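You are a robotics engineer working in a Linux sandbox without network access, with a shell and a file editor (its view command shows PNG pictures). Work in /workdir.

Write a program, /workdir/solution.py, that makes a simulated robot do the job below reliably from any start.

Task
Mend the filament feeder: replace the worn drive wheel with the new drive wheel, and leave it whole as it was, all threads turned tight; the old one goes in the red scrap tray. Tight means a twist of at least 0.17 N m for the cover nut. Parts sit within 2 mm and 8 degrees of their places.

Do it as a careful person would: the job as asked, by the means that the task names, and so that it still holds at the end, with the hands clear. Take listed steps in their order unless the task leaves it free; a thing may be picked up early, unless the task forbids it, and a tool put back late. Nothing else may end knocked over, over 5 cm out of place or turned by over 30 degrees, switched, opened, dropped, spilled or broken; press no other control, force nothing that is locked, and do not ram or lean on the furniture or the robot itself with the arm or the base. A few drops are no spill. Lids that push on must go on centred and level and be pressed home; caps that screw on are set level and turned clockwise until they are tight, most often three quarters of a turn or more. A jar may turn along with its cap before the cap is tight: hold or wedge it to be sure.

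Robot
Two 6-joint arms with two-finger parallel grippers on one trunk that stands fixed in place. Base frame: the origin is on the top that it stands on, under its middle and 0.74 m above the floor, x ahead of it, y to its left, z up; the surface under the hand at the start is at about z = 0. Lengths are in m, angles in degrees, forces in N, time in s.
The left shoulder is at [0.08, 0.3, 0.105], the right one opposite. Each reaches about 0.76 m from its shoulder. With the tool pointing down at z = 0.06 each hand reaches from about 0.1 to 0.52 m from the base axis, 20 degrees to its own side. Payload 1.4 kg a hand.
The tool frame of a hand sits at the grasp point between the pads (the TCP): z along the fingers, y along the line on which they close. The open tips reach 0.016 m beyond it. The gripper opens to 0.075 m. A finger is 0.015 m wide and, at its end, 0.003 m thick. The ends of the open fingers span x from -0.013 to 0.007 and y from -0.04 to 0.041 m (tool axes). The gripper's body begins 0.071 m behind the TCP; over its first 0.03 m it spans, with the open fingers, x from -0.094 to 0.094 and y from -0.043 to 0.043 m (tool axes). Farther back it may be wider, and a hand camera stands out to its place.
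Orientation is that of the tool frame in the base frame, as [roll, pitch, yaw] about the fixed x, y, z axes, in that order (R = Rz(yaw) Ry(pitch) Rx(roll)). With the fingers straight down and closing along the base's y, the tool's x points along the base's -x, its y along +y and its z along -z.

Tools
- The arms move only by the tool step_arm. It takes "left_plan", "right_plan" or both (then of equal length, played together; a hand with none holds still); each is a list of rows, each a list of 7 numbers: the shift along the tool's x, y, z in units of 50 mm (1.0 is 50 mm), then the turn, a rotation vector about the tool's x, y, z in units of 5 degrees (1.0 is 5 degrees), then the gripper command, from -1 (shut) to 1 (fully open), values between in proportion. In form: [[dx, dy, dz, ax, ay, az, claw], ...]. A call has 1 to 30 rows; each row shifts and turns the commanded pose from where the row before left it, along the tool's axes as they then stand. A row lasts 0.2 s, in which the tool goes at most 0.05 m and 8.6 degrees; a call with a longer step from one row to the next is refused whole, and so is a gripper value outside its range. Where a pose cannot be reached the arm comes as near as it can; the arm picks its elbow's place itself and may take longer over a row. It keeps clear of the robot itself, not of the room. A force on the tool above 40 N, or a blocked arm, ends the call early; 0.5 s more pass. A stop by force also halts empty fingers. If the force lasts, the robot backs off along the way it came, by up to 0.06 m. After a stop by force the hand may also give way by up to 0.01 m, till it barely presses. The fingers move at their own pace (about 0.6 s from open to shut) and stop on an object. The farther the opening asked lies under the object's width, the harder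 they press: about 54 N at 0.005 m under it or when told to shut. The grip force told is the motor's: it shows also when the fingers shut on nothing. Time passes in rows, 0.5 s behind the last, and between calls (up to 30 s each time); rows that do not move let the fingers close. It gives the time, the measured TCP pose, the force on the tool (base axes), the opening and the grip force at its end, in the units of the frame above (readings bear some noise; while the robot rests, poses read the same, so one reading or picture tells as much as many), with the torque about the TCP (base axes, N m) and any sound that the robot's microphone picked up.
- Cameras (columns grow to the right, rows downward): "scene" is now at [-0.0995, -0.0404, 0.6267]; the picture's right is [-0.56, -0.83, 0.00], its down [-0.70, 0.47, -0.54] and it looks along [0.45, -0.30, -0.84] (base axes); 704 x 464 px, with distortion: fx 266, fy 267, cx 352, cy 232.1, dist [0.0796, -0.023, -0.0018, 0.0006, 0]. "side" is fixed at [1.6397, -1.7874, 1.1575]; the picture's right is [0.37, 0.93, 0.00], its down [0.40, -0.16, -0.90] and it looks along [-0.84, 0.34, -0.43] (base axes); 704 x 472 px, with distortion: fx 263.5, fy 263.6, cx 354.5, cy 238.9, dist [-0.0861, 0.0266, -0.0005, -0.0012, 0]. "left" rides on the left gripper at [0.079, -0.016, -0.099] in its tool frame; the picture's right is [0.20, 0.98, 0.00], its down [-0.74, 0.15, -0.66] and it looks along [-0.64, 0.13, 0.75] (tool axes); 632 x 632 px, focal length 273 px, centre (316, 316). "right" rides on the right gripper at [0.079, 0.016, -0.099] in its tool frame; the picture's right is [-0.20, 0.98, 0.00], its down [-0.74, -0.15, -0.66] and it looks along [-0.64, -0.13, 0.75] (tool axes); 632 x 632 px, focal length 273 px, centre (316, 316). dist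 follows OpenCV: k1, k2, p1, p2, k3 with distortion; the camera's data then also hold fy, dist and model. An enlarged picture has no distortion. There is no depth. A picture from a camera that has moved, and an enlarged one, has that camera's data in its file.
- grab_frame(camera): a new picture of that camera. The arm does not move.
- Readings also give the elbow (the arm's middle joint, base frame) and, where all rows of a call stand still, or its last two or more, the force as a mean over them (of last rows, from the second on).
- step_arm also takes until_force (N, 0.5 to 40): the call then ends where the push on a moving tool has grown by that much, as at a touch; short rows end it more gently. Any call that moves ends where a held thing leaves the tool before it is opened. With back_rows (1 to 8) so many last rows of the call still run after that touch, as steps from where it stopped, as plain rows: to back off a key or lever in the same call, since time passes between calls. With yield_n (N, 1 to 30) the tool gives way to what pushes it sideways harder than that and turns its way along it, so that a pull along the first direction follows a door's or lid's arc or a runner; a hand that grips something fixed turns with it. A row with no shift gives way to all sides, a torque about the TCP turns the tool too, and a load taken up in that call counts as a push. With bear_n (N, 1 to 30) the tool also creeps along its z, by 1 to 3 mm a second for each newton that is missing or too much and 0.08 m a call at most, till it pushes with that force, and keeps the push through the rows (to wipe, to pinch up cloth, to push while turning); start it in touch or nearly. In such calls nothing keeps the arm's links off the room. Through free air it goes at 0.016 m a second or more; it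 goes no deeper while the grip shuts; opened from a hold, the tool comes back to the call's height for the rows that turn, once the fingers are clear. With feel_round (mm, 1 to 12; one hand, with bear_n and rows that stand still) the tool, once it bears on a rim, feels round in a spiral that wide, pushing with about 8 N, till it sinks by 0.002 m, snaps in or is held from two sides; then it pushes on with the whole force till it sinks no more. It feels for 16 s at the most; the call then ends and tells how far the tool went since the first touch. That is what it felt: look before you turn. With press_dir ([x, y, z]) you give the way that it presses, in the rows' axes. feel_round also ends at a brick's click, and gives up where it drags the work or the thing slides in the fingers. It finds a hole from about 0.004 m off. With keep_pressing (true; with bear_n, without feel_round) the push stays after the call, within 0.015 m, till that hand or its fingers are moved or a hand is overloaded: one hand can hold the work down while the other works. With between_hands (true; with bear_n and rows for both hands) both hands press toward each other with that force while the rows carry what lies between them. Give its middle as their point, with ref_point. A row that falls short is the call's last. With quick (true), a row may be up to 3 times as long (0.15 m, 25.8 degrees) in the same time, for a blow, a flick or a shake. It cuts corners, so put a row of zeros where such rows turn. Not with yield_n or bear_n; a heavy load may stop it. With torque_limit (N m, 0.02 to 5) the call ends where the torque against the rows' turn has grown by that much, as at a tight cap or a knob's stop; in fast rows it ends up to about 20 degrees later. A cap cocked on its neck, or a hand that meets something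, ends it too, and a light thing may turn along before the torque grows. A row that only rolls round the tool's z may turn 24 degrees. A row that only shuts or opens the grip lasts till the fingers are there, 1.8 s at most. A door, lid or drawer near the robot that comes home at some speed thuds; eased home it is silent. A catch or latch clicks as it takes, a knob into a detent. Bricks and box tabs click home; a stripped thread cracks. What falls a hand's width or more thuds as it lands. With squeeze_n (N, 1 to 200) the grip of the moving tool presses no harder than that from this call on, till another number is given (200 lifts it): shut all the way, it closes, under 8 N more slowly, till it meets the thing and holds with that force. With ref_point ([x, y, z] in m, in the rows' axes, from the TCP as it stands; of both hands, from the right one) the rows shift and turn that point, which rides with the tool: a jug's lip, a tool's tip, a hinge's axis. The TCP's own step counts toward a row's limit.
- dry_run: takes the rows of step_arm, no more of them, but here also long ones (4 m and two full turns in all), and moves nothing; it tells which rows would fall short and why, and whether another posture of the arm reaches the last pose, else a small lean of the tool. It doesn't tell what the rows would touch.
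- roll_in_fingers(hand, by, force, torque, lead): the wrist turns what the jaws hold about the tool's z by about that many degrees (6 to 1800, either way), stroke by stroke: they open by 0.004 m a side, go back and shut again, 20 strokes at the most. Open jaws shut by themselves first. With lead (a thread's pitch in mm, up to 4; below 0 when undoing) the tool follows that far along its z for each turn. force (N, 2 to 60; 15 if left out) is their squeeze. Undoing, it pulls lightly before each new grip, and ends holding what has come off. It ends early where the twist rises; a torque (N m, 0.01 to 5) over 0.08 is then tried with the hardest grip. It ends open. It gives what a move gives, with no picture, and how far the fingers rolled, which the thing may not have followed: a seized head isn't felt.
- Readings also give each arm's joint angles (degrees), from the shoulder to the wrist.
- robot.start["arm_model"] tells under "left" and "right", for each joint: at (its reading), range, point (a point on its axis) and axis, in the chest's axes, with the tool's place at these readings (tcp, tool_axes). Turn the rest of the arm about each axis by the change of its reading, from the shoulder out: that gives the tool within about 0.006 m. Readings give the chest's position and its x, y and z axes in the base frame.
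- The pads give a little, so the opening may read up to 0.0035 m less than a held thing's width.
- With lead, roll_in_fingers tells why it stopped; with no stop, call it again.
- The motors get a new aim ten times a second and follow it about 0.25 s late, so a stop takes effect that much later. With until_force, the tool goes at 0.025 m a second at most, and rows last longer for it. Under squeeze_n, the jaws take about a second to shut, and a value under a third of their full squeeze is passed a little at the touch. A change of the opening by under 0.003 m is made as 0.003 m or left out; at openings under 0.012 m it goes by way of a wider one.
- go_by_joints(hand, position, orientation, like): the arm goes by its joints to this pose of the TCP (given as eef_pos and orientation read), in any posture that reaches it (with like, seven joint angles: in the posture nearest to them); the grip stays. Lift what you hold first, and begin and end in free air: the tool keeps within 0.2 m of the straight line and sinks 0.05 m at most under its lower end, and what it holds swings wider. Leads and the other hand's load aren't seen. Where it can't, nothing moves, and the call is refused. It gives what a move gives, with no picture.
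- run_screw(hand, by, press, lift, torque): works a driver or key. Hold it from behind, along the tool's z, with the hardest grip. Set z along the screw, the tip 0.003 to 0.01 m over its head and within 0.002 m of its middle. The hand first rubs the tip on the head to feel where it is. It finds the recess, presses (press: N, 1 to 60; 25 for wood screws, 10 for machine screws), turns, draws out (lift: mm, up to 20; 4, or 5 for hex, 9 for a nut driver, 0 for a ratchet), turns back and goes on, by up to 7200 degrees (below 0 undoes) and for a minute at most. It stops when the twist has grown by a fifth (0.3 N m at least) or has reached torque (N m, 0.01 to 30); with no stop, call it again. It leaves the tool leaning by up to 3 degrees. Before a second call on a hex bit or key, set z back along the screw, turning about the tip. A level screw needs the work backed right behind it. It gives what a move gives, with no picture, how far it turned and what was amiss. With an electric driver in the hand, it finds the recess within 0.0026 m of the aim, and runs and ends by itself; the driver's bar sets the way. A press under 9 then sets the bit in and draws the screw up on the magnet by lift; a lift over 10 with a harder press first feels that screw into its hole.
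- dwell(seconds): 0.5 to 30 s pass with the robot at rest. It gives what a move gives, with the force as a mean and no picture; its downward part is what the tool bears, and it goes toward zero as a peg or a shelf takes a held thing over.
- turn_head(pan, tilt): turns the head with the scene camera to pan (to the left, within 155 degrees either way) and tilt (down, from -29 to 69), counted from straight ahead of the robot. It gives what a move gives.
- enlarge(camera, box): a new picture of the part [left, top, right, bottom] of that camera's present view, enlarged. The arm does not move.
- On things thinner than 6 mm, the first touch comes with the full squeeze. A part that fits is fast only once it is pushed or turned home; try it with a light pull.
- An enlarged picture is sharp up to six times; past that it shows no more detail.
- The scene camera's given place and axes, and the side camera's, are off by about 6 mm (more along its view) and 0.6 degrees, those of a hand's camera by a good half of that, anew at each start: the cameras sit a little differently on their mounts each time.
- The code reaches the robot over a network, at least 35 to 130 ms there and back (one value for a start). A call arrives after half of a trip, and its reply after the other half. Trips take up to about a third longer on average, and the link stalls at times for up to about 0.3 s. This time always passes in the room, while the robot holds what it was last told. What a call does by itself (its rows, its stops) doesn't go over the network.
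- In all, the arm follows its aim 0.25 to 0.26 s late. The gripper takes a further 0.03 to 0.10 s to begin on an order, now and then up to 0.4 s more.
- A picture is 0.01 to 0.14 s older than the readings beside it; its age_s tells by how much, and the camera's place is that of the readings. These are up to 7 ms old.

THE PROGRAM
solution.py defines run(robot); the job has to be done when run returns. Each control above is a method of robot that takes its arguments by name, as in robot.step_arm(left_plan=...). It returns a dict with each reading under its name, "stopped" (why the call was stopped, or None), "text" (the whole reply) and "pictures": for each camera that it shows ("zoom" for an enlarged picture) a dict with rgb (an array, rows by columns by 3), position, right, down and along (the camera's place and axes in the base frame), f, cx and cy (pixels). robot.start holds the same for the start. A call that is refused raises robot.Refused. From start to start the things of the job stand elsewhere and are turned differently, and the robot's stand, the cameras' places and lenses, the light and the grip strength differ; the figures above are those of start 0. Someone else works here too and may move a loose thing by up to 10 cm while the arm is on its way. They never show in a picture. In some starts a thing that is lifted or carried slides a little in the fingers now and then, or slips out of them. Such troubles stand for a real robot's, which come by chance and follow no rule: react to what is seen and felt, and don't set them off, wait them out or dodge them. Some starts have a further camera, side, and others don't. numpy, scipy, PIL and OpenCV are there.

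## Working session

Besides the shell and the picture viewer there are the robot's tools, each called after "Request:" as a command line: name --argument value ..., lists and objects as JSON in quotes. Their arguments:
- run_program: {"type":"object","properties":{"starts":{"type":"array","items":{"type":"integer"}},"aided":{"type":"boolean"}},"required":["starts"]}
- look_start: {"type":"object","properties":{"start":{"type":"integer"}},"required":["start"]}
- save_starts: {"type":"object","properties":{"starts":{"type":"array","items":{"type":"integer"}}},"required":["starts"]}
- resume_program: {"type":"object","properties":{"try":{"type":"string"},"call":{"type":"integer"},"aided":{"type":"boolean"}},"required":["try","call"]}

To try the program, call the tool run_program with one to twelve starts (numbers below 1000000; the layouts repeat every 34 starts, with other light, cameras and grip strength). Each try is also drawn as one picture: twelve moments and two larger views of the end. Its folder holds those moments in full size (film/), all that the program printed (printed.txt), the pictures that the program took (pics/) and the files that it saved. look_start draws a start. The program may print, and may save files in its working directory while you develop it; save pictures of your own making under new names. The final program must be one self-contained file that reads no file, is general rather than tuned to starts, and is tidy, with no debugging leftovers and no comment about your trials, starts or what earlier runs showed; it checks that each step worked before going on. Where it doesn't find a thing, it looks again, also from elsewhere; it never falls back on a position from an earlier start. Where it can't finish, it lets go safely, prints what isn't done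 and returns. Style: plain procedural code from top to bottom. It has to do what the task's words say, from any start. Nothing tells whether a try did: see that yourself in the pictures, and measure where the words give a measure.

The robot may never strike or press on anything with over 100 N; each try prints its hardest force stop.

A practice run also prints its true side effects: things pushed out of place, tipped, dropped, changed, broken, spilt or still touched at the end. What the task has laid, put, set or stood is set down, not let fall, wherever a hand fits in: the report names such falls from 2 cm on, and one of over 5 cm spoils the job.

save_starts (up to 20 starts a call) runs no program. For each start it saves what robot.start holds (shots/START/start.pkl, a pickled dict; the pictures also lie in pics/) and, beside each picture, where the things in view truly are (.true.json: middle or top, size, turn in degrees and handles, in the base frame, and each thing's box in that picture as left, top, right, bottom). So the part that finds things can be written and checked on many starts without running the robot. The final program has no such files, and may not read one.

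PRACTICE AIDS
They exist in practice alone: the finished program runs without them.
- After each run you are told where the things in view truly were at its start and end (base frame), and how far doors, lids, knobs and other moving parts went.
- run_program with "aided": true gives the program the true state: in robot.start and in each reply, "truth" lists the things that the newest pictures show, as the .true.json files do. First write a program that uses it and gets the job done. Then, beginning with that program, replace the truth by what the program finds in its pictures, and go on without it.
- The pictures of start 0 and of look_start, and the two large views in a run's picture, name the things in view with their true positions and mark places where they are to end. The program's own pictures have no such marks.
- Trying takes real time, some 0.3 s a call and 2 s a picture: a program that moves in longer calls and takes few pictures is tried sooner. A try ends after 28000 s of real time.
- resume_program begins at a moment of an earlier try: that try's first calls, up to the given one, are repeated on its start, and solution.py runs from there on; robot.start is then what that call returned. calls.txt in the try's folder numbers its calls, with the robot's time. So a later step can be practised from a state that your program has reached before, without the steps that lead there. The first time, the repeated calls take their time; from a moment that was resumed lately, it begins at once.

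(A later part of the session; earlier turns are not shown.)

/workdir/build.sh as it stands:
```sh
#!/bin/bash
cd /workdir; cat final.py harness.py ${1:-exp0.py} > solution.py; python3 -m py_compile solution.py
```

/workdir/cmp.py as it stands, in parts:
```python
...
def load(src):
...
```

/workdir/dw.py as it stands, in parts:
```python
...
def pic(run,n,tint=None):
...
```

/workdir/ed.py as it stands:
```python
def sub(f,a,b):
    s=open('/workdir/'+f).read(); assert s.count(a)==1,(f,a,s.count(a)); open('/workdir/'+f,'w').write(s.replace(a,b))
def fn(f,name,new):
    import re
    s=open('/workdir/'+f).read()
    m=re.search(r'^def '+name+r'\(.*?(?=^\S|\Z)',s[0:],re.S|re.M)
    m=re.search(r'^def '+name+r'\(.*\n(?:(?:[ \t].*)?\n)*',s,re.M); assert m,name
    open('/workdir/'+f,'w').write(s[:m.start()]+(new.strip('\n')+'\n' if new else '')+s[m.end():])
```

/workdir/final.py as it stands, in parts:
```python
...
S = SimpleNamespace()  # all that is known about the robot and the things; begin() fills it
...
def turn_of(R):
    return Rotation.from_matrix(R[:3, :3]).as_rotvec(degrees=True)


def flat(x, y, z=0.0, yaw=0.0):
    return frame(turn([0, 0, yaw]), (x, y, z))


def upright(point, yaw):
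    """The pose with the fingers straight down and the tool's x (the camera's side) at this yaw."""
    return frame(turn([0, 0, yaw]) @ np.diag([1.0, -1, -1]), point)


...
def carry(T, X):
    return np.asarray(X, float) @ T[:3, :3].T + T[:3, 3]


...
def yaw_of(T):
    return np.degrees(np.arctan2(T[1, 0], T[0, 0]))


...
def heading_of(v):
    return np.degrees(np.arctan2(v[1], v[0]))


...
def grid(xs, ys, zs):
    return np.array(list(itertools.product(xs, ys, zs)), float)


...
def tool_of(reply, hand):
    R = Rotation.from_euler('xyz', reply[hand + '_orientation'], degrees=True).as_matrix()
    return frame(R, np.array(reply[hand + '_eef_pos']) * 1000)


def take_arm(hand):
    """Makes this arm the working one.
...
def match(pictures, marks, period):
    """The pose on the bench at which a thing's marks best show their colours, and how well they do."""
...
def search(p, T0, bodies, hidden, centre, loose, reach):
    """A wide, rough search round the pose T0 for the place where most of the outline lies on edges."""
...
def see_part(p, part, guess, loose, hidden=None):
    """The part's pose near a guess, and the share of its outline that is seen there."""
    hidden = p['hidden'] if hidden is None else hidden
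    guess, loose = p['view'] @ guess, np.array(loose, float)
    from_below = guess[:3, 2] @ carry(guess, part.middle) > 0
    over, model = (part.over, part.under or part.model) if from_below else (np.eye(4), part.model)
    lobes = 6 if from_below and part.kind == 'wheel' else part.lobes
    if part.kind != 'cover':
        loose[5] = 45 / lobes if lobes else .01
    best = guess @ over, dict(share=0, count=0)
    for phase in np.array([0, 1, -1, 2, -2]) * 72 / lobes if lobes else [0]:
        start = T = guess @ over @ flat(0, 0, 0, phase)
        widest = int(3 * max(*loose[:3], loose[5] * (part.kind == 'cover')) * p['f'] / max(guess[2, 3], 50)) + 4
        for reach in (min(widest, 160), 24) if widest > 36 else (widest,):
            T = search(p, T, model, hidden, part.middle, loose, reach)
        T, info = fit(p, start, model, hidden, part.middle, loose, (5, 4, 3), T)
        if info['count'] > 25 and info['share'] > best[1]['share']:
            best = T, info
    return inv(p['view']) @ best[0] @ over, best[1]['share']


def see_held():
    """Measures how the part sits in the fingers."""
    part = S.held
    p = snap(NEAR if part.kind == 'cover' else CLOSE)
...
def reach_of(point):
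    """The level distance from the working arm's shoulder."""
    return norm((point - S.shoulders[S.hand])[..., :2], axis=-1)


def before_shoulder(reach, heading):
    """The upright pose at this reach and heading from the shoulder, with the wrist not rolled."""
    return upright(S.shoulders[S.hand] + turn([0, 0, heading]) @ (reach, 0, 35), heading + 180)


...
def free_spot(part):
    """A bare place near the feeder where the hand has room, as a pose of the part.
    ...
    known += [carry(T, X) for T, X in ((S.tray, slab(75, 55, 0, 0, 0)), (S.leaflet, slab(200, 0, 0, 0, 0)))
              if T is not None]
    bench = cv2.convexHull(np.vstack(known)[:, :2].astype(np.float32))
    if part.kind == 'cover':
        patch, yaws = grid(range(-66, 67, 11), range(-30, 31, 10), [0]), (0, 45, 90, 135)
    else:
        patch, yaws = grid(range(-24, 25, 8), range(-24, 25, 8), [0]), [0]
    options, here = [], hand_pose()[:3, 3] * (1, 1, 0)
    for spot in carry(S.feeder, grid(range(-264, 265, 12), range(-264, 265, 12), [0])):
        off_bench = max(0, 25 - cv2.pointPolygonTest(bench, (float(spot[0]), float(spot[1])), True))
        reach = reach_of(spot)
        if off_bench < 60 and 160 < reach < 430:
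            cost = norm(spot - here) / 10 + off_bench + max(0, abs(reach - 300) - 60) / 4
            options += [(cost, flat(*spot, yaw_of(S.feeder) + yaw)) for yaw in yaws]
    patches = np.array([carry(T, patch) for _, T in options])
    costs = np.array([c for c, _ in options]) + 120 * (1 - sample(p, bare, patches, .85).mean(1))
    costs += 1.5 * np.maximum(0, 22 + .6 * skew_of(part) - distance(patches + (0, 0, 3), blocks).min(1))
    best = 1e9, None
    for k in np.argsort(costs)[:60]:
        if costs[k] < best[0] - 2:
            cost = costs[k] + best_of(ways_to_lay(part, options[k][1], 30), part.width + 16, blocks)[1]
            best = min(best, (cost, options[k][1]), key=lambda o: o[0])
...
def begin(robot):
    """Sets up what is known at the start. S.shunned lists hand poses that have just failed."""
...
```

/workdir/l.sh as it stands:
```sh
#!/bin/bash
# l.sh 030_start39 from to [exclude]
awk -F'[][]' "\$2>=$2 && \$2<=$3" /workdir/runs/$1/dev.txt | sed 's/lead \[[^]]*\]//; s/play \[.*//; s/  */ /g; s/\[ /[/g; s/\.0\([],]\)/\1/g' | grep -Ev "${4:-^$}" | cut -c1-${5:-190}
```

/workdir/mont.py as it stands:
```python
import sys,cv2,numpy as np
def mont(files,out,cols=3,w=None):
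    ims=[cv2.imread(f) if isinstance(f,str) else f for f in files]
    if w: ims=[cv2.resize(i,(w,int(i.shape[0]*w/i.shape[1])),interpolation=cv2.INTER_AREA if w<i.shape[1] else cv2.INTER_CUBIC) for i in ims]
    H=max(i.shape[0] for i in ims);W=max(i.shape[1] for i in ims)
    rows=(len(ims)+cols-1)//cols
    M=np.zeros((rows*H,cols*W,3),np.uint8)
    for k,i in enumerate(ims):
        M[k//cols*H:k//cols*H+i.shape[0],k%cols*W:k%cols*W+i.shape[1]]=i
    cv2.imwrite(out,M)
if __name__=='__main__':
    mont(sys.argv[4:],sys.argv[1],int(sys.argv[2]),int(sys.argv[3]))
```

```bash
cd /workdir && cp final_v1.py final.py && ls runs/043_start206/pics | grep png | tr '\n' ' ' | cut -c1-600; echo; ls runs/043_start206/pics | grep png | tail -16 | tr '\n' ' '
```

```text
000_left.png 000_right.png 000_scene.png 001_zoom.png 003_zoom.png 006_zoom.png 008_zoom.png 009_zoom.png 010_zoom.png 013_zoom.png 014_zoom.png 015_zoom.png 018_zoom.png 019_zoom.png 020_zoom.png 023_zoom.png 024_zoom.png 025_zoom.png 029_zoom.png 031_zoom.png 036_zoom.png 037_zoom.png 040_zoom.png 044_zoom.png 046_zoom.png 054_zoom.png 055_zoom.png 063_zoom.png 067_zoom.png 069_zoom.png 167_zoom.png 168_zoom.png 178_zoom.png 181_zoom.png 183_zoom.png 271_zoom.png 272_zoom.png 281_zoom.png 283_zoom.png 287_zoom.png 291_zoom.png 292_zoom.png 300_zoom.png 302_zoom.png 304_zoom.png 312_zoom.png 

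592_zoom.png 597_zoom.png 602_zoom.png 613_zoom.png 617_zoom.png 695_zoom.png 696_zoom.png 698_zoom.png 704_zoom.png 707_zoom.png 708_zoom.png 712_zoom.png 714_zoom.png 730_zoom.png 731_zoom.png 734_zoom.png 
```

```bash
cd /workdir && P=runs/043_start206/pics; python3 mont.py tmp_m.png 4 300 $P/046_zoom.png $P/054_zoom.png $P/063_zoom.png $P/698_zoom.png $P/704_zoom.png $P/707_zoom.png $P/714_zoom.png $P/731_zoom.png; python3 - <<'E'
import json,numpy as np
for n in (46,54,63,698,704,707,714,731):
    d=json.load(open(f'/workdir/runs/043_start206/pics/{n:03d}_zoom.json')); a=d['along']
    print(n, np.round(d['position'],3), round(np.degrees(np.arctan2(a[1],a[0]))))
E
```

```text
46 [ 0.223 -0.111  0.197] 34
54 [ 0.222 -0.11   0.221] 33
63 [ 0.288 -0.261  0.146] 32
698 [ 0.292 -0.275  0.144] 40
704 [ 0.294 -0.273  0.131] 40
707 [ 0.213 -0.067  0.218] 3
714 [ 0.212 -0.066  0.213] 2
731 [ 0.22  -0.112  0.223] 35
```

View /workdir/tmp_m.png

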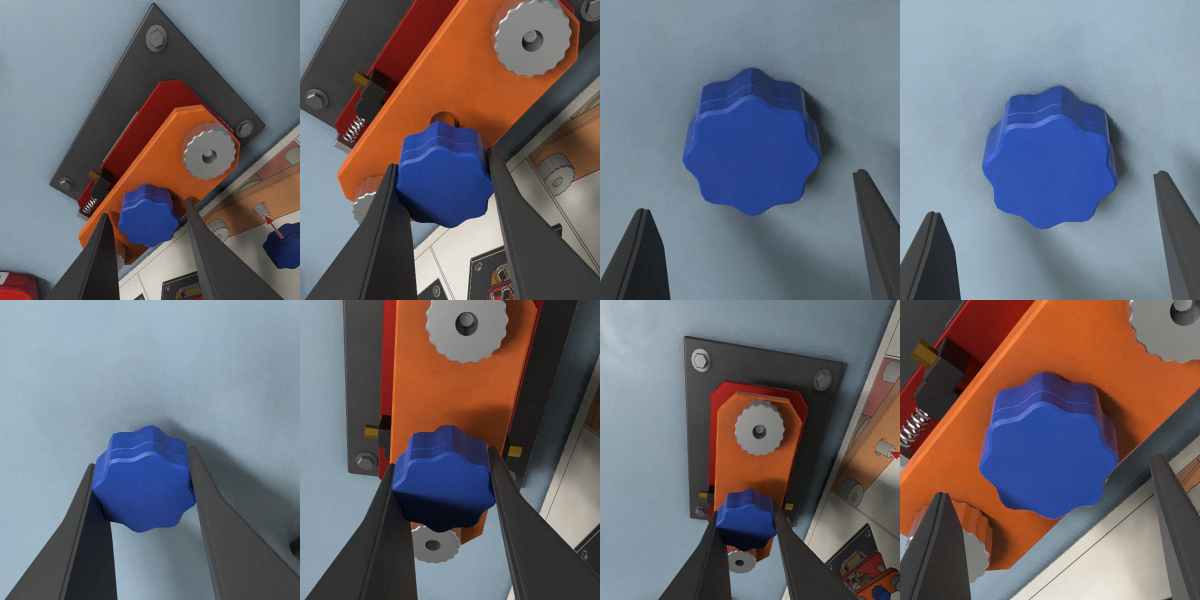

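```bash
cd /workdir && python3 - <<'E'
from ed import *
sub('final.py', """            best = T, info
    return inv(p['view']) @ best[0] @ over, best[1]['share']
""", """            best = T, info
    T, info = best
    if lobes:
        # Of the turns that look alike, the one nearest to the guess is taken.
        T = T @ flat(0, 0, 0, 360 / lobes * round(yaw_of(inv(T) @ guess @ over) * lobes / 360))
    return inv(p['view']) @ T @ over, info['share']
""")
E
./build.sh
```

```text
(no output)
```

Request:
run_program --starts '[212,213,214,215,216,217,218,219,220,221,222,223]'

```text
start 212: the program ran to its end; ended at 1486 s after 694 calls; force stops 0; side effects: none; picture: runs/044_start212/film.png
truly, at the start (base frame, m): new drive wheel middle [0.178, -0.183, 0.009], turned 110.0 degrees; feeder cover middle [0.296, -0.142, 0.074], turned -81.0 degrees; cover nut middle [0.289, -0.097, 0.085], turned -81.0 degrees; cover nut middle [0.303, -0.188, 0.085], turned -81.0 degrees; feed knob middle [0.296, -0.142, 0.089], turned -81.0 degrees; worn drive wheel middle [0.296, -0.142, 0.051], turned -81.0 degrees; red scrap tray top [0.364, -0.352, 0.003], turned -87.0 degrees; red scrap tray middle [0.364, -0.352, 0.015], turned -87.0 degrees; masking tape middle [0.588, 0.429, 0.013], turned -81.0 degrees; leaflet middle [0.592, -0.117, 0.133], turned -79.0 degrees; notepad middle [0.713, -0.554, 0.004], turned 7.0 degrees
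truly, at the end (base frame, m): new drive wheel middle [0.296, -0.142, 0.051], turned 104.0 degrees; feeder cover middle [0.296, -0.143, 0.074], turned -82.0 degrees; cover nut middle [0.289, -0.097, 0.085], turned 25.0 degrees; cover nut middle [0.303, -0.188, 0.085], turned 35.0 degrees; feed knob middle [0.296, -0.142, 0.089], turned -82.0 degrees; worn drive wheel middle [0.359, -0.352, 0.013], turned 93.0 degrees; red scrap tray top [0.364, -0.352, 0.003], turned -87.0 degrees; red scrap tray middle [0.364, -0.352, 0.015], turned -87.0 degrees; masking tape middle [0.588, 0.429, 0.013], turned -81.0 degrees
Trying again, as the cover nut is not where it was.
The feeder is mended and the worn wheel is in the scrap tray.

start 213: the program ran to its end; ended at 1464 s after 670 calls; force stops 0; side effects: none; picture: runs/044_start213/film.png
truly, at the start (base frame, m): new drive wheel middle [0.291, -0.315, 0.009], turned 41.0 degrees; feeder cover middle [0.301, -0.184, 0.074], turned -43.0 degrees; cover nut middle [0.268, -0.152, 0.085], turned -43.0 degrees; cover nut middle [0.335, -0.215, 0.085], turned -43.0 degrees; feed knob middle [0.301, -0.184, 0.089], turned -43.0 degrees; red scrap tray top [0.449, -0.418, 0.003], turned -138.0 degrees; red scrap tray middle [0.449, -0.418, 0.015], turned -138.0 degrees; leaflet middle [0.482, 0.014, 0.133], turned -30.0 degrees; masking tape middle [0.181, 0.446, 0.013], turned -43.0 degrees
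truly, at the end (base frame, m): feeder cover middle [0.301, -0.184, 0.074], turned -44.0 degrees; cover nut middle [0.268, -0.152, 0.085], turned 122.0 degrees; cover nut middle [0.335, -0.215, 0.085], turned -61.0 degrees; feed knob middle [0.301, -0.184, 0.089], turned -45.0 degrees; worn drive wheel middle [0.461, -0.418, 0.013], turned 42.0 degrees; red scrap tray top [0.449, -0.418, 0.003], turned -138.0 degrees; leaflet middle [0.482, 0.014, 0.133], turned -30.0 degrees; red scrap tray middle [0.449, -0.418, 0.015], turned -138.0 degrees; masking tape middle [0.181, 0.446, 0.013], turned -43.0 degrees
The feeder is mended and the worn wheel is in the scrap tray.

start 214: the program ran to its end; ended at 1555 s after 676 calls; force stops 0; side effects: none; picture: runs/044_start214/film.png
truly, at the start (base frame, m): new drive wheel middle [0.108, 0.088, 0.009], turned -159.0 degrees; feeder cover middle [0.298, 0.211, 0.074], turned -128.0 degrees; cover nut middle [0.326, 0.247, 0.085], turned -128.0 degrees; cover nut middle [0.27, 0.174, 0.085], turned -128.0 degrees; feed knob middle [0.298, 0.211, 0.089], turned -128.0 degrees; red scrap tray top [0.232, -0.018, 0.003], turned -124.0 degrees; notepad middle [0.288, -0.375, 0.004], turned -40.0 degrees; red scrap tray middle [0.232, -0.018, 0.015], turned -124.0 degrees; leaflet middle [0.546, 0.03, 0.133], turned -141.0 degrees
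truly, at the end (base frame, m): feeder cover middle [0.297, 0.211, 0.074], turned -128.0 degrees; cover nut middle [0.326, 0.247, 0.085], turned -58.0 degrees; cover nut middle [0.27, 0.174, 0.085], turned 62.0 degrees; feed knob middle [0.298, 0.211, 0.089], turned -128.0 degrees; worn drive wheel middle [0.236, -0.02, 0.013], turned 154.0 degrees; red scrap tray top [0.232, -0.018, 0.003], turned -124.0 degrees; notepad middle [0.288, -0.375, 0.004], turned -40.0 degrees; red scrap tray middle [0.232, -0.018, 0.015], turned -124.0 degrees; leaflet middle [0.546, 0.03, 0.133], turned -141.0 degrees
The feeder is mended and the worn wheel is in the scrap tray.

start 215: the program ran to its end; ended at 1442 s after 682 calls; force stops 0; side effects: none; picture: runs/044_start215/film.png
truly, at the start (base frame, m): new drive wheel middle [0.308, -0.352, 0.009], turned -110.0 degrees; feeder cover middle [0.337, -0.183, 0.074], turned -38.0 degrees; cover nut middle [0.3, -0.155, 0.085], turned -38.0 degrees; cover nut middle [0.373, -0.211, 0.085], turned -38.0 degrees; feed knob middle [0.337, -0.183, 0.089], turned -38.0 degrees; worn drive wheel middle [0.337, -0.183, 0.051], turned -38.0 degrees; red scrap tray top [0.525, -0.263, 0.003], turned -62.0 degrees; red scrap tray middle [0.525, -0.263, 0.015], turned -62.0 degrees; masking tape middle [0.153, 0.431, 0.013], turned -38.0 degrees; leaflet middle [0.588, 0.032, 0.133], turned -40.0 degrees
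truly, at the end (base frame, m): feeder cover middle [0.336, -0.183, 0.074], turned -38.0 degrees; cover nut middle [0.3, -0.155, 0.085], turned 69.0 degrees; cover nut middle [0.373, -0.211, 0.085], turned 76.0 degrees; feed knob middle [0.337, -0.183, 0.089], turned -38.0 degrees; worn drive wheel middle [0.523, -0.264, 0.013], turned -63.0 degrees; red scrap tray top [0.525, -0.262, 0.003], turned -62.0 degrees; masking tape middle [0.153, 0.431, 0.013], turned -38.0 degrees; leaflet middle [0.588, 0.032, 0.133], turned -40.0 degrees; red scrap tray middle [0.525, -0.262, 0.015], turned -62.0 degrees
The feeder is mended and the worn wheel is in the scrap tray.

start 216: the program ran to its end; ended at 1514 s after 680 calls; force stops 0; side effects: none; picture: runs/044_start216/film.png
truly, at the start (base frame, m): new drive wheel middle [0.167, -0.193, 0.009], turned -29.0 degrees; feeder cover middle [0.278, -0.126, 0.074], turned -36.0 degrees; cover nut middle [0.241, -0.098, 0.085], turned -36.0 degrees; cover nut middle [0.316, -0.153, 0.085], turned -36.0 degrees; feed knob middle [0.278, -0.126, 0.089], turned -36.0 degrees; red scrap tray top [0.371, -0.311, 0.003], turned 176.0 degrees; red scrap tray middle [0.371, -0.311, 0.015], turned 176.0 degrees; leaflet middle [0.348, 0.029, 0.133], turned -27.0 degrees; masking tape middle [0.08, 0.484, 0.013], turned -36.0 degrees
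truly, at the end (base frame, m): feeder cover middle [0.279, -0.125, 0.074], turned -36.0 degrees; cover nut middle [0.241, -0.098, 0.085], turned 39.0 degrees; cover nut middle [0.316, -0.153, 0.085], turned 69.0 degrees; feed knob middle [0.278, -0.126, 0.089], turned -36.0 degrees; worn drive wheel middle [0.369, -0.312, 0.013], turned -4.0 degrees; red scrap tray top [0.371, -0.311, 0.003], turned 176.0 degrees; leaflet middle [0.348, 0.029, 0.133], turned -27.0 degrees; red scrap tray middle [0.371, -0.311, 0.015], turned 176.0 degrees; masking tape middle [0.08, 0.484, 0.013], turned -36.0 degrees
Trying again, as the cover nut left the fingers.
The feeder is mended and the worn wheel is in the scrap tray.

start 217: the program ran to its end; ended at 1056 s after 441 calls; force stops 0; side effects: none; picture: runs/044_start217/film.png
truly, at the start (base frame, m): new drive wheel middle [0.204, 0.205, 0.009], turned 60.0 degrees; feeder cover middle [0.33, 0.242, 0.074], turned -122.0 degrees; cover nut middle [0.354, 0.281, 0.085], turned -122.0 degrees; cover nut middle [0.305, 0.203, 0.085], turned -122.0 degrees; feed knob middle [0.33, 0.242, 0.089], turned -122.0 degrees; red scrap tray top [0.304, 0.065, 0.003], turned -107.0 degrees; notepad middle [0.377, -0.342, 0.004], turned -34.0 degrees; red scrap tray middle [0.304, 0.065, 0.015], turned -107.0 degrees; leaflet middle [0.555, 0.067, 0.133], turned -121.0 degrees; pen pot middle [0.229, -0.626, 0.049], turned -122.0 degrees
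truly, at the end (base frame, m): new drive wheel middle [0.329, 0.243, 0.051], turned -123.0 degrees; ball bearing middle [0.329, 0.242, 0.065], turned -112.0 degrees; feeder cover middle [0.023, 0.148, 0.004], turned 13.0 degrees; cover nut middle [0.445, 0.229, 0.006], turned 138.0 degrees; cover nut middle [0.261, 0.338, 0.006], turned -22.0 degrees; feed knob middle [0.188, 0.107, 0.008], turned -122.0 degrees; worn drive wheel middle [0.304, 0.068, 0.013], turned 74.0 degrees; red scrap tray top [0.304, 0.065, 0.003], turned -107.0 degrees; notepad middle [0.377, -0.342, 0.004], turned -34.0 degrees; pen pot middle [0.229, -0.626, 0.049], turned -122.0 degrees; red scrap tray middle [0.304, 0.065, 0.015], turned -107.0 degrees; leaflet middle [0.555, 0.067, 0.133], turned -121.0 degrees
Trying again, as the cover is not where it was.
Trying again, as the hand could not get where it was sent.
Trying again, as the hand could not get where it was sent.
Trying again, as the hand could not get where it was sent.
Trying again, as the hand could not get where it was sent.
Trying again, as the hand could not get where it was sent.
Trying again, as the hand could not get where it was sent.
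Stopped, as the hand could not get where it was sent. Not done: refit the cover, refit the cover nut, refit the cover nut, refit the feed knob, scrap the worn wheel.

start 218: the program ran to its end; ended at 1522 s after 696 calls; force stops 0; side effects: none; picture: runs/044_start218/film.png
truly, at the start (base frame, m): new drive wheel middle [0.21, 0.195, 0.009], turned 121.0 degrees; feeder cover middle [0.298, 0.182, 0.074], turned -122.0 degrees; cover nut middle [0.323, 0.221, 0.085], turned -122.0 degrees; cover nut middle [0.274, 0.143, 0.085], turned -122.0 degrees; feed knob middle [0.298, 0.182, 0.089], turned -122.0 degrees; red scrap tray top [0.273, -0.004, 0.003], turned -129.0 degrees; notepad middle [0.347, -0.402, 0.004], turned -34.0 degrees; leaflet middle [0.531, 0.008, 0.133], turned -125.0 degrees; red scrap tray middle [0.273, -0.004, 0.015], turned -129.0 degrees; pen pot middle [0.199, -0.687, 0.049], turned -122.0 degrees
truly, at the end (base frame, m): feeder cover middle [0.299, 0.181, 0.074], turned -122.0 degrees; cover nut middle [0.323, 0.221, 0.085], turned 171.0 degrees; cover nut middle [0.274, 0.143, 0.085], turned 15.0 degrees; feed knob middle [0.298, 0.182, 0.089], turned -122.0 degrees; worn drive wheel middle [0.279, -0.002, 0.013], turned 52.0 degrees; red scrap tray top [0.273, -0.004, 0.003], turned -129.0 degrees; notepad middle [0.347, -0.402, 0.004], turned -34.0 degrees; leaflet middle [0.531, 0.008, 0.133], turned -125.0 degrees; red scrap tray middle [0.273, -0.004, 0.015], turned -129.0 degrees; pen pot middle [0.199, -0.687, 0.049], turned -122.0 degrees
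The feeder is mended and the worn wheel is in the scrap tray.

start 219: the program ran to its end; ended at 1549 s after 710 calls; force stops 0; side effects: none; picture: runs/044_start219/film.png
truly, at the start (base frame, m): new drive wheel middle [0.2, 0.348, 0.009], turned 16.0 degrees; feeder cover middle [0.32, 0.213, 0.074], turned -130.0 degrees; cover nut middle [0.349, 0.248, 0.085], turned -130.0 degrees; cover nut middle [0.291, 0.177, 0.085], turned -130.0 degrees; feed knob middle [0.32, 0.213, 0.089], turned -130.0 degrees; red scrap tray top [0.198, 0.068, 0.003], turned -98.0 degrees; notepad middle [0.29, -0.372, 0.004], turned -42.0 degrees; leaflet middle [0.62, 0.098, 0.133], turned -116.0 degrees; red scrap tray middle [0.198, 0.068, 0.015], turned -98.0 degrees
truly, at the end (base frame, m): new drive wheel middle [0.32, 0.213, 0.051], turned -8.0 degrees; feeder cover middle [0.32, 0.213, 0.074], turned -129.0 degrees; cover nut middle [0.349, 0.248, 0.085], turned -15.0 degrees; cover nut middle [0.291, 0.177, 0.085], turned -125.0 degrees; feed knob middle [0.32, 0.213, 0.089], turned -84.0 degrees; worn drive wheel middle [0.196, 0.068, 0.013], turned 81.0 degrees; red scrap tray top [0.198, 0.068, 0.003], turned -98.0 degrees; notepad middle [0.29, -0.372, 0.004], turned -42.0 degrees; red scrap tray middle [0.198, 0.068, 0.015], turned -98.0 degrees; leaflet middle [0.62, 0.098, 0.133], turned -116.0 degrees
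Trying again, as the cover left the fingers.
Trying again, as the cover left the fingers.
Trying again, as the feed knob is not where it was.
The feeder is mended and the worn wheel is in the scrap tray.

start 220: the program ran to its end; ended at 1486 s after 688 calls; force stops 0; side effects: none; picture: runs/044_start220/film.png
truly, at the start (base frame, m): new drive wheel middle [0.302, -0.331, 0.009], turned -23.0 degrees; feeder cover middle [0.313, -0.225, 0.074], turned -51.0 degrees; cover nut middle [0.284, -0.189, 0.085], turned -51.0 degrees; cover nut middle [0.342, -0.261, 0.085], turned -51.0 degrees; feed knob middle [0.313, -0.225, 0.089], turned -51.0 degrees; red scrap tray top [0.495, -0.311, 0.003], turned -40.0 degrees; red scrap tray middle [0.495, -0.311, 0.015], turned -40.0 degrees; masking tape middle [0.277, 0.415, 0.013], turned -51.0 degrees; leaflet middle [0.522, -0.019, 0.133], turned -46.0 degrees
truly, at the end (base frame, m): feeder cover middle [0.313, -0.225, 0.074], turned -51.0 degrees; cover nut middle [0.284, -0.189, 0.085], turned 90.0 degrees; cover nut middle [0.342, -0.261, 0.085], turned 64.0 degrees; feed knob middle [0.313, -0.225, 0.089], turned 84.0 degrees; worn drive wheel middle [0.494, -0.315, 0.013], turned -39.0 degrees; red scrap tray top [0.495, -0.311, 0.003], turned -40.0 degrees; masking tape middle [0.277, 0.415, 0.013], turned -51.0 degrees; leaflet middle [0.522, -0.019, 0.133], turned -46.0 degrees; red scrap tray middle [0.495, -0.311, 0.015], turned -40.0 degrees
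Trying again, as the feed knob is not where it was.
The feeder is mended and the worn wheel is in the scrap tray.

start 221: the program ran to its end; ended at 1571 s after 707 calls; force stops 0; side effects: none; picture: runs/044_start221/film.png
truly, at the start (base frame, m): new drive wheel middle [0.342, -0.368, 0.009], turned -70.0 degrees; feeder cover middle [0.304, -0.242, 0.074], turned -51.0 degrees; cover nut middle [0.275, -0.206, 0.085], turned -51.0 degrees; cover nut middle [0.333, -0.278, 0.085], turned -51.0 degrees; feed knob middle [0.304, -0.242, 0.089], turned -51.0 degrees; red scrap tray top [0.481, -0.425, 0.003], turned -66.0 degrees; red scrap tray middle [0.481, -0.425, 0.015], turned -66.0 degrees; masking tape middle [0.267, 0.398, 0.013], turned -51.0 degrees; leaflet middle [0.537, -0.037, 0.133], turned -53.0 degrees
truly, at the end (base frame, m): feeder cover middle [0.303, -0.242, 0.074], turned -51.0 degrees; cover nut middle [0.275, -0.206, 0.085], turned 95.0 degrees; cover nut middle [0.333, -0.278, 0.085], turned 9.0 degrees; feed knob middle [0.304, -0.242, 0.089], turned -51.0 degrees; worn drive wheel middle [0.48, -0.425, 0.013], turned -67.0 degrees; red scrap tray top [0.481, -0.425, 0.003], turned -66.0 degrees; masking tape middle [0.267, 0.398, 0.013], turned -51.0 degrees; red scrap tray middle [0.481, -0.425, 0.015], turned -66.0 degrees; leaflet middle [0.537, -0.037, 0.133], turned -53.0 degrees
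The feeder is mended and the worn wheel is in the scrap tray.

start 222: the program ran to its end; ended at 1467 s after 691 calls; force stops 0; side effects: none; picture: runs/044_start222/film.png
truly, at the start (base frame, m): new drive wheel middle [0.287, -0.148, 0.009], turned -36.0 degrees; feeder cover middle [0.337, -0.239, 0.074], turned -48.0 degrees; cover nut middle [0.306, -0.205, 0.085], turned -48.0 degrees; cover nut middle [0.368, -0.273, 0.085], turned -48.0 degrees; feed knob middle [0.337, -0.239, 0.089], turned -48.0 degrees; red scrap tray top [0.295, -0.403, 0.003], turned -115.0 degrees; masking tape middle [0.265, 0.398, 0.013], turned -48.0 degrees; red scrap tray middle [0.295, -0.403, 0.015], turned -115.0 degrees; leaflet middle [0.517, -0.031, 0.133], turned -59.0 degrees
truly, at the end (base frame, m): new drive wheel middle [0.337, -0.239, 0.051], turned 137.0 degrees; feeder cover middle [0.337, -0.24, 0.074], turned -47.0 degrees; cover nut middle [0.306, -0.205, 0.085], turned 87.0 degrees; cover nut middle [0.368, -0.273, 0.085], turned 52.0 degrees; feed knob middle [0.337, -0.239, 0.089], turned -47.0 degrees; worn drive wheel middle [0.293, -0.403, 0.013], turned 65.0 degrees; red scrap tray top [0.295, -0.403, 0.003], turned -115.0 degrees; masking tape middle [0.265, 0.398, 0.013], turned -48.0 degrees; red scrap tray middle [0.295, -0.403, 0.015], turned -115.0 degrees; leaflet middle [0.517, -0.031, 0.133], turned -59.0 degrees
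The feeder is mended and the worn wheel is in the scrap tray.

start 223: the program ran to its end; ended at 1554 s after 676 calls; force stops 0; side effects: none; picture: runs/044_start223/film.png
truly, at the start (base frame, m): new drive wheel middle [0.234, -0.292, 0.009], turned 111.0 degrees; feeder cover middle [0.315, -0.223, 0.074], turned -47.0 degrees; cover nut middle [0.284, -0.189, 0.085], turned -47.0 degrees; cover nut middle [0.346, -0.256, 0.085], turned -47.0 degrees; feed knob middle [0.315, -0.223, 0.089], turned -47.0 degrees; red scrap tray top [0.52, -0.38, 0.003], turned -44.0 degrees; red scrap tray middle [0.52, -0.38, 0.015], turned -44.0 degrees; masking tape middle [0.237, 0.414, 0.013], turned -47.0 degrees; leaflet middle [0.494, -0.029, 0.133], turned -48.0 degrees
truly, at the end (base frame, m): feeder cover middle [0.315, -0.222, 0.074], turned -48.0 degrees; cover nut middle [0.284, -0.189, 0.085], turned 88.0 degrees; cover nut middle [0.346, -0.256, 0.085], turned 66.0 degrees; feed knob middle [0.315, -0.223, 0.089], turned -47.0 degrees; worn drive wheel middle [0.519, -0.379, 0.013], turned -41.0 degrees; red scrap tray top [0.52, -0.38, 0.003], turned -44.0 degrees; masking tape middle [0.237, 0.414, 0.013], turned -47.0 degrees; leaflet middle [0.494, -0.029, 0.133], turned -48.0 degrees; red scrap tray middle [0.52, -0.38, 0.015], turned -44.0 degrees
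The feeder is mended and the worn wheel is in the scrap tray.
```

```bash
cd /workdir && grep "spot" runs/044_start217/dev.txt; ./l.sh 044_start217 395 445 'see |CHECK' 260 | sed 's/ M \[[^]]*\]//'; python3 - <<'E'
exec(open('dw.py').read())
np.set_printoptions(suppress=True,precision=1,linewidth=200)
for e in load('44.217'):
    if e['n']>=396 and e['name']=='step_arm': print(e['n'], np.array(e['left_eef_pos'])*1000, e['left_orientation'], e['left_joint angles'], len(e['kw']['left_plan']))
E
```

```text
[42] spot feed knob [-192.   48.    0.]
[136] spot cover nut [ 48. 108.   0.]
[227] spot cover nut [  48. -108.    0.]
[250] spot cover [-216.  156.    0.]
[285] spot bearing [-24. 108.   0.]
[395] level bearing 61.01
[397] go_over - tip [-217.66 157.87 28.77] lean [0.01 0.38] yaw 135.2 w 59.6 F [0. -0.3 0.2] j6 78
[398] TROUBLE the cover is not where it was BELIEF [-217.33 156.6 5.77] tilt 0
[400] go_over - tip [-222.82 176.63 117.31] lean [-0.31 -0.09] yaw 101.7 w 74.6 F [1.1 -0.4 -0.8] j6 54
[401] likely cover [([-242, 210, 7], 0), ([-175, -62, 7], 0), ([-149, -59, 7], 0)]
[406] go_over - tip [-211.16 160.1 118.93] lean [-0.3 -0.18] yaw -59.1 w 74.6 F [0.7 0.7 -0.3] j6 -85
[407] FOUND cover BELIEF [-241.66 209.28 5.56] tilt 1
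[411] TEXT step_arm ["left hand out of reach, approached as far as the arm can: row 30 (row 30: the arm would meet the robot's body; short by 0.011 m and 0.0 degrees)"]
[412] TROUBLE the hand could not get where it was sent BELIEF [-241.66 209.28 5.56] tilt 1
[417] TEXT step_arm ["left hand out of reach, approached as far as the arm can: row 6 (row 6: the arm would meet the robot's body; short by 0.006 m and 1.0 degrees)"]
[418] TROUBLE the hand could not get where it was sent BELIEF [-241.66 209.28 5.56] tilt 1
[419] TEXT step_arm ["left hand out of reach, approached as far as the arm can: row 22 (row 22: the arm would meet the robot's body; short by 0.011 m and 0.0 degrees)"]
[420] TROUBLE the hand could not get where it was sent BELIEF [-241.66 209.28 5.56] tilt 1
[424] TEXT step_arm ["left hand out of reach, approached as far as the arm can: row 15 (row 15: the arm would meet the robot's body; short by 0.007 m and 0.0 degrees)"]
[425] TROUBLE the hand could not get where it was sent BELIEF [-241.66 209.28 5.56] tilt 1
[426] TEXT step_arm ["left hand out of reach, approached as far as the arm can: row 22 (row 22: the arm would meet the robot's body; short by 0.004 m and 0.0 degrees)"]
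[427] TROUBLE the hand could not get where it was sent BELIEF [-241.66 209.28 5.56] tilt 1
[432] TEXT step_arm ["left hand out of reach, approached as far as the arm can: row 10 (row 10: the arm would meet the robot's body; short by 0.011 m and 0.0 degrees)"]
[433] TROUBLE the hand could not get where it was sent BELIEF [-241.66 209.28 5.56] tilt 1
[434] TEXT step_arm ["left hand out of reach, approached as far as the arm can: row 17 (row 17: the arm would meet the robot's body; short by 0.007 m and 1.0 degrees)"]
[435] TROUBLE the hand could not get where it was sent BELIEF [-241.66 209.28 5.56] tilt 1
[441] go_over - tip [122.89 215.97 133.55] lean [0.76 0.49] yaw 166.3 w 74.6 F [0.2 -0.7 -0.9] j6 3
[441] END 1056.4 5
396 [ 87.5 151.8  39.8] [176.7, -1.2, -164.0] [62.3, -20.8, 0.0, 141.5, 62.9, 89.5, 78.3] 30
397 [ 87.9 151.1  38.3] [176.5, -1.2, -164.0] [62.3, -20.3, 0.0, 141.5, 62.5, 89.6, 78.2] 1
399 [ 87.9 151.1  38.3] [176.5, -1.2, -164.1] [62.3, -20.3, 0.0, 141.5, 62.5, 89.5, 78.2] 1
400 [ 70.1 156.8 127.6] [177.8, -2.2, 162.5] [71.1, -20.8, 0.0, 121.4, 82.5, 89.5, 53.5] 16
403 [330.6 245.4 128.6] [-178.7, -2.5, 145.8] [14.3, 12.3, 0.0, 90.6, 79.8, 89.6, -19.9] 30
404 [328.2 251.3 127. ] [-177.7, 1.5, 44.9] [18.4, -2.3, 0.0, 106.2, 78.9, 89.7, -116.8] 30
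405 [177.  165.1 127.8] [-177.8, 1.4, 1.9] [61.4, -23.6, 0.0, 122.3, 83.9, 89.7, -116.7] 30
406 [ 95.3 162.6 127.7] [-177.0, 0.0, 1.7] [93.3, -26.8, 0.0, 124.4, 85.4, 89.7, -85.0] 12
408 [303.6 270.8 123. ] [-177.2, 1.8, 47.3] [15.9, -7.8, 0.0, 112.1, 79.0, 89.7, -116.9] 30
409 [328.3 248.6 126.3] [-176.9, -1.4, 101.4] [18.6, 7.5, 0.0, 96.6, 79.3, 89.7, -59.9] 30
410 [299.6 220.9 126.6] [179.0, -2.8, -164.4] [13.1, 6.5, 0.0, 97.9, 78.5, 89.5, 28.7] 30
411 [ 34.6 159.2  71.8] [176.6, 0.1, -164.4] [82.1, -28.6, 0.0, 138.0, 74.0, 89.7, 97.7] 30
413 [298.2 219.2 122.9] [178.4, -3.5, -163.5] [13.5, 7.0, 0.0, 98.3, 78.4, 89.6, 29.9] 30
414 [328.4 246.9 123.1] [-172.0, -0.9, 103.1] [17.2, 11.5, 0.0, 93.0, 82.9, 86.7, -59.9] 30
415 [286.3 241.1 123.6] [-174.0, 9.1, 42.9] [20.3, -4.3, 0.0, 108.4, 85.4, 84.6, -117.7] 30
416 [ 63.4 152.1 123.4] [-178.0, 10.5, 15.8] [92.7, -25.9, 0.0, 123.7, 80.8, 79.4, -71.5] 30
417 [ 42.5 164.5  78.5] [-176.5, 10.1, 16.3] [100.7, -27.4, 0.0, 134.8, 71.2, 79.4, -63.2] 11
419 [ 43.5 167.8  73.1] [-172.5, 35.6, 20.1] [70.3, -26.5, 0.0, 138.4, 77.1, 54.7, -95.0] 26
421 [314.9 269.5 119. ] [-174.3, 15.5, 56.7] [8.0, 3.4, 0.0, 101.8, 86.9, 78.6, -117.2] 30
422 [329.3 247.4 124.1] [-164.7, -1.0, 125.4] [11.1, 17.8, 0.0, 86.0, 87.5, 79.6, -44.3] 30
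423 [209.6 163.2 125.6] [-177.8, -20.1, -164.1] [23.2, 2.7, 0.0, 108.1, 83.8, 75.8, 37.6] 30
424 [ 37.8 160.4  70.7] [174.8, -25.0, -162.5] [54.2, -20.6, 0.0, 142.4, 71.9, 68.2, 67.9] 19
426 [ 33.1 162.   75.5] [175.7, -0.3, -164.4] [81.9, -28.7, 0.0, 137.4, 75.4, 89.2, 97.4] 27
428 [297.6 222.3 121.7] [177.9, -3.9, -163.6] [13.1, 7.3, 0.0, 98.4, 78.8, 89.9, 29.4] 30
429 [328.2 250.2 120.3] [176.9, -3.1, 99.5] [21.1, 3.0, 0.0, 103.3, 72.7, 94.3, -59.5] 30
430 [280.  225.6 119.1] [179.3, -6.9, 29.6] [32.5, -18.4, 0.0, 122.8, 71.7, 95.8, -118.2] 30
431 [ 81.  142.4 122.1] [-175.9, -11.6, 14.9] [104.8, -14.3, 0.0, 120.8, 82.8, 98.0, -59.3] 30
432 [ 40.7 161.5  76.5] [-177.1, -14.7, 15.2] [120.4, -11.3, 0.0, 130.2, 73.8, 98.1, -43.1] 14
434 [ 42.4 165.9  78.4] [-176.3, 10.0, 16.7] [100.8, -27.6, 0.0, 134.9, 71.4, 79.4, -62.7] 22
436 [ 42.3 164.3  78.2] [-176.6, 10.1, 16.6] [100.9, -27.5, 0.0, 134.9, 71.0, 79.5, -62.6] 1
437 [238.  194.2 123.5] [-176.4, 9.1, 27.4] [36.2, -12.0, 0.0, 114.8, 84.5, 83.5, -117.1] 30
438 [330.6 249.2 129.7] [-172.1, 2.6, 82.4] [17.4, 8.6, 0.0, 94.4, 84.4, 86.2, -80.7] 30
439 [330.9 245.7 132.1] [179.6, -4.7, -172.5] [8.3, 14.3, 0.0, 87.8, 82.5, 89.2, 15.8] 30
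440 [216.6 452.  143.5] [179.5, -2.8, -132.3] [-44.5, 0.4, 0.0, 100.6, 81.9, 90.4, 3.2] 30
441 [216.4 452.5 143.8] [179.5, -2.7, -132.9] [-44.5, 0.4, 0.0, 100.5, 81.8, 90.4, 2.6] 2
```

View /workdir/runs/044_start217/film.png

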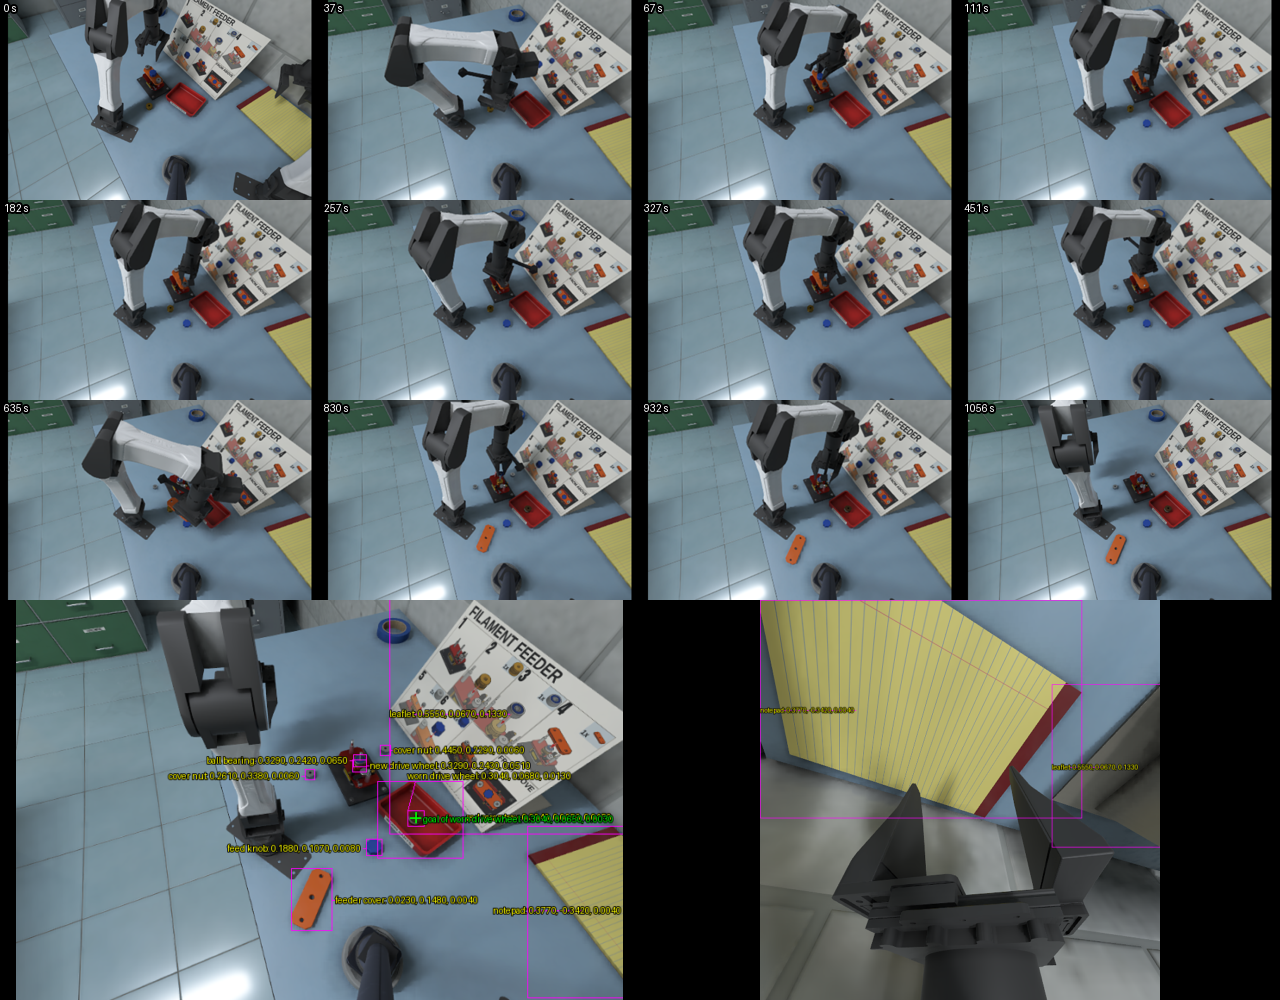

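```bash
cd /workdir && cp final.py final_v2.py && cat > exp.py <<'E'
def run(robot):
    import re
    begin(robot); take_arm('left')
    out=open('map.txt','w')
    for roll in (0,):
      for y in list(range(0,221,20))+[400,440,480]:
        line=[]
        for x in range(-40,161,20):
            head=heading_of(np.array([x,y,0])-S.shoulders['left'])
            poses=[tool_of(S.start,'left'), before_shoulder(250,head/2), before_shoulder(np.clip(reach_of(np.array([x,y,0])),150,200),head)]+[upright((x,y,z),head+180+roll) for z in range(125,14,-10)]
            rows=[[*D[:3,3]/50,*turn_of(D)/5,1] for D in inv(poses[:-1])@poses[1:]]
            try: t=robot.dry_run(left_plan=np.array(rows).round(6).tolist())['text']
            except robot.Refused as e: t='REF '+str(e)
            print(roll,x,y,repr(t[:900]),file=out)
E
./build.sh exp.py
```

```text
(no output)
```

Request:
run_program --starts '[217]'

```text
start 217: the program ran to its end; ended at 23 s after 165 calls; force stops 0; side effects: none; picture: runs/045_start217/film.png
truly, at the start (base frame, m): new drive wheel middle [0.204, 0.205, 0.009], turned 60.0 degrees; feeder cover middle [0.33, 0.242, 0.074], turned -122.0 degrees; cover nut middle [0.354, 0.281, 0.085], turned -122.0 degrees; cover nut middle [0.305, 0.203, 0.085], turned -122.0 degrees; feed knob middle [0.33, 0.242, 0.089], turned -122.0 degrees; red scrap tray top [0.304, 0.065, 0.003], turned -107.0 degrees; notepad middle [0.377, -0.342, 0.004], turned -34.0 degrees; red scrap tray middle [0.304, 0.065, 0.015], turned -107.0 degrees; leaflet middle [0.555, 0.067, 0.133], turned -121.0 degrees; pen pot middle [0.229, -0.626, 0.049], turned -122.0 degrees
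truly, at the end (base frame, m): new drive wheel middle [0.204, 0.205, 0.009], turned 60.0 degrees; feeder cover middle [0.33, 0.242, 0.074], turned -122.0 degrees; cover nut middle [0.354, 0.281, 0.085], turned -122.0 degrees; cover nut middle [0.305, 0.203, 0.085], turned -122.0 degrees; feed knob middle [0.33, 0.242, 0.089], turned -122.0 degrees; red scrap tray top [0.304, 0.065, 0.003], turned -107.0 degrees; notepad middle [0.377, -0.342, 0.004], turned -34.0 degrees; red scrap tray middle [0.304, 0.065, 0.015], turned -107.0 degrees; leaflet middle [0.555, 0.067, 0.133], turned -121.0 degrees; pen pot middle [0.229, -0.626, 0.049], turned -122.0 degrees
```

```bash
cd /workdir && grep -E "^0 (20 140|20 160|140 100) " runs/045_start217/map.txt | cut -c1-700
```

```text
0 140 100 'every row is in reach'
0 20 140 "left hand would fall short: row 7, 8, 9, 10, 11, 12, 13, 14 (row 7: the arm would meet the robot's body; short by 0.006 m and 0.0 degrees; no clear posture reaches the last pose from here; it does with the tool turned by [-4.0, -15.0, 0.0] degrees about the base axes)"
0 20 160 "left hand would fall short: row 10, 11, 12, 13, 14 (row 10: the arm would meet the robot's body; short by 0.006 m and 0.0 degrees; no clear posture reaches the last pose from here; it does with the tool turned by [-8.0, -29.0, 0.0] degrees about the base axes)"
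```

```bash
cd /workdir && python3 - <<'E'
import re
rows={}
for l in open('runs/045_start217/map.txt'):
    r,x,y,t=l.split(' ',3)
    m=re.search(r'\(row (\d+): ([^;]*)',t)
    c='   .' if 'every row' in t else (f"{125-10*(int(m[1])-3):3d}"+('b' if 'body' in m[2] else '?')) if m else ' REF'
    rows.setdefault(int(y),[]).append(c)
print('    ',' '.join(f'{x:4d}' for x in range(-40,161,20)))
for y,r in rows.items(): print(f'{y:4d}',' '.join(r))
E
```

```text
      -40  -20    0   20   40   60   80  100  120  140  160
   0 135b 125b 135b 135b 125b 115b  65b  25b    .    .    .
  20 135b 125b 135b 135b 135b 115b  65b  25b    .    .    .
  40 135b 135b 135b 135b 135b  95b  65b  15b    .    .    .
  60 135b 135b 125b 135b 135b  95b  55b    .    .    .    .
  80 135b 135b 125b 135b 135b 105b  45b    .    .    .    .
 100 135b 135b 135b 135b 135b  95b  35b    .    .    .    .
 120 135b 135b 135b  85b  25b  35b    .    .    .    .    .
 140 135b 135b 135b  85b  15b  25b  15b    .    .    .    .
 160    .  15b  45b  55b  55b  55b  55b  55b  45b  15b    .
 180  35b  55b  65b  75b  75b  75b  75b  75b  65b  55b  35b
 200  55b  75b  75b  85b  95b  95b  95b  85b  75b  75b  55b
 220  75b  85b  95b 105b 115b 115b 115b 105b  95b  85b  75b
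 400  55b  75b  75b  85b  95b  95b  95b  85b  75b  75b  55b
 440    .  25b  45b  55b  55b  55b  55b  55b  45b  25b    .
 480    .    .    .    .    .    .    .    .    .    .    .
```

```bash
cd /workdir && cat > tspot.py <<'E'
import sys,re,time
exec(open('dw.py').read())
from multiprocessing import Pool
def one(s):
    out=[]
    for l in open(f'runs/044_start{s}/dev.txt'):
        m=re.match(r'\[(\d+)\] spot (.*) \[(.*)\]',l)
        if m:
            p=pic(f'44.{s}',int(m[1])); part=S.held
            old=carry(S.feeder,np.array(m[3].split(),float)); t=time.time(); new=free_spot(part)[:3,3]
            f=lambda v:f'{reach_of(v):3.0f}/{np.hypot(*v[:2]):3.0f}'
            out.append(f'{part.kind[:4]} {f(old)}'+('' if norm(old-new)<1 else f'>{f(new)}({new[0]:.0f},{new[1]:.0f})'))
    return s,out,round(time.time()-t,1)
with Pool(6) as P:
    for s,o,t in P.map(one,range(212,224)): print(s,' | '.join(o),t)
E
python3 - <<'E'
from ed import *
sub('final.py', "grid(range(-264, 265, 12), range(-264, 265, 12), [0])", "grid(range(-324, 325, 12), range(-324, 325, 12), [0])")
sub('final.py', """            cost = norm(spot - here) / 10 + off_bench + max(0, abs(reach - 300) - 60) / 4
""", """            cramp = max(0, 240 - reach) + max(0, 220 - norm(spot))
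            cost = norm(spot - here) / 12 + off_bench + cramp / 2 + max(0, reach - 360) / 4
""")
E
OMP_NUM_THREADS=1 python3 tspot.py
```

```text
212 knob 340/250 | nut 241/199>223/214(182,-113) | nut 297/182>395/322(322,-5) | cove 360/174>420/331(331,21) | bear 388/325 1.0
213 knob 241/194>273/219(207,-70) | nut 296/463>306/487(366,-321) | nut 317/207 | cove 309/113>255/492(299,-391) | bear 370/407 1.2
214 knob 347/360 | nut 225/196>216/219(182,122) | nut 372/480 | cove 171/398 | bear 360/423 0.8
215 knob 316/280 | nut 355/520 | nut 244/224 | cove 207/367>343/221(221,4) | bear 384/361>382/350(347,-49) 0.9
216 knob 238/142>180/341(233,-249) | nut 186/327>330/422(373,-197) | nut 186/131>329/421(373,-197) | cove 172/412 | bear 329/422 1.0
217 knob 239/228 | nut 219/440 | nut 406/516 | cove 162/173>418/258(248,-74) | bear 178/369>385/456(423,171) 0.8
218 knob 251/216>262/222(206,83) | nut 372/400 | nut 390/454 | cove 191/399>198/411(256,322) | bear 291/456 | whee 253/130>361/494(419,263) 0.7
219 knob 352/323 | nut 368/389 | nut 309/494 | cove 225/439>234/451(289,347) | bear 381/440 0.9
220 knob 357/386>254/228(208,-94) | nut 307/508 | nut 261/256 | cove 346/294 | bear 376/449 0.6
221 knob 359/396>341/340(328,-90) | nut 240/482 | nut 246/273 | cove 320/288 | bear 373/465 0.4
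222 knob 344/340 | nut 287/259 | nut 359/291 | cove 255/183>353/224(224,13) | bear 366/398 0.3
223 knob 254/267 | nut 316/515 | nut 314/295 | cove 256/490 | bear 353/365 0.3
```

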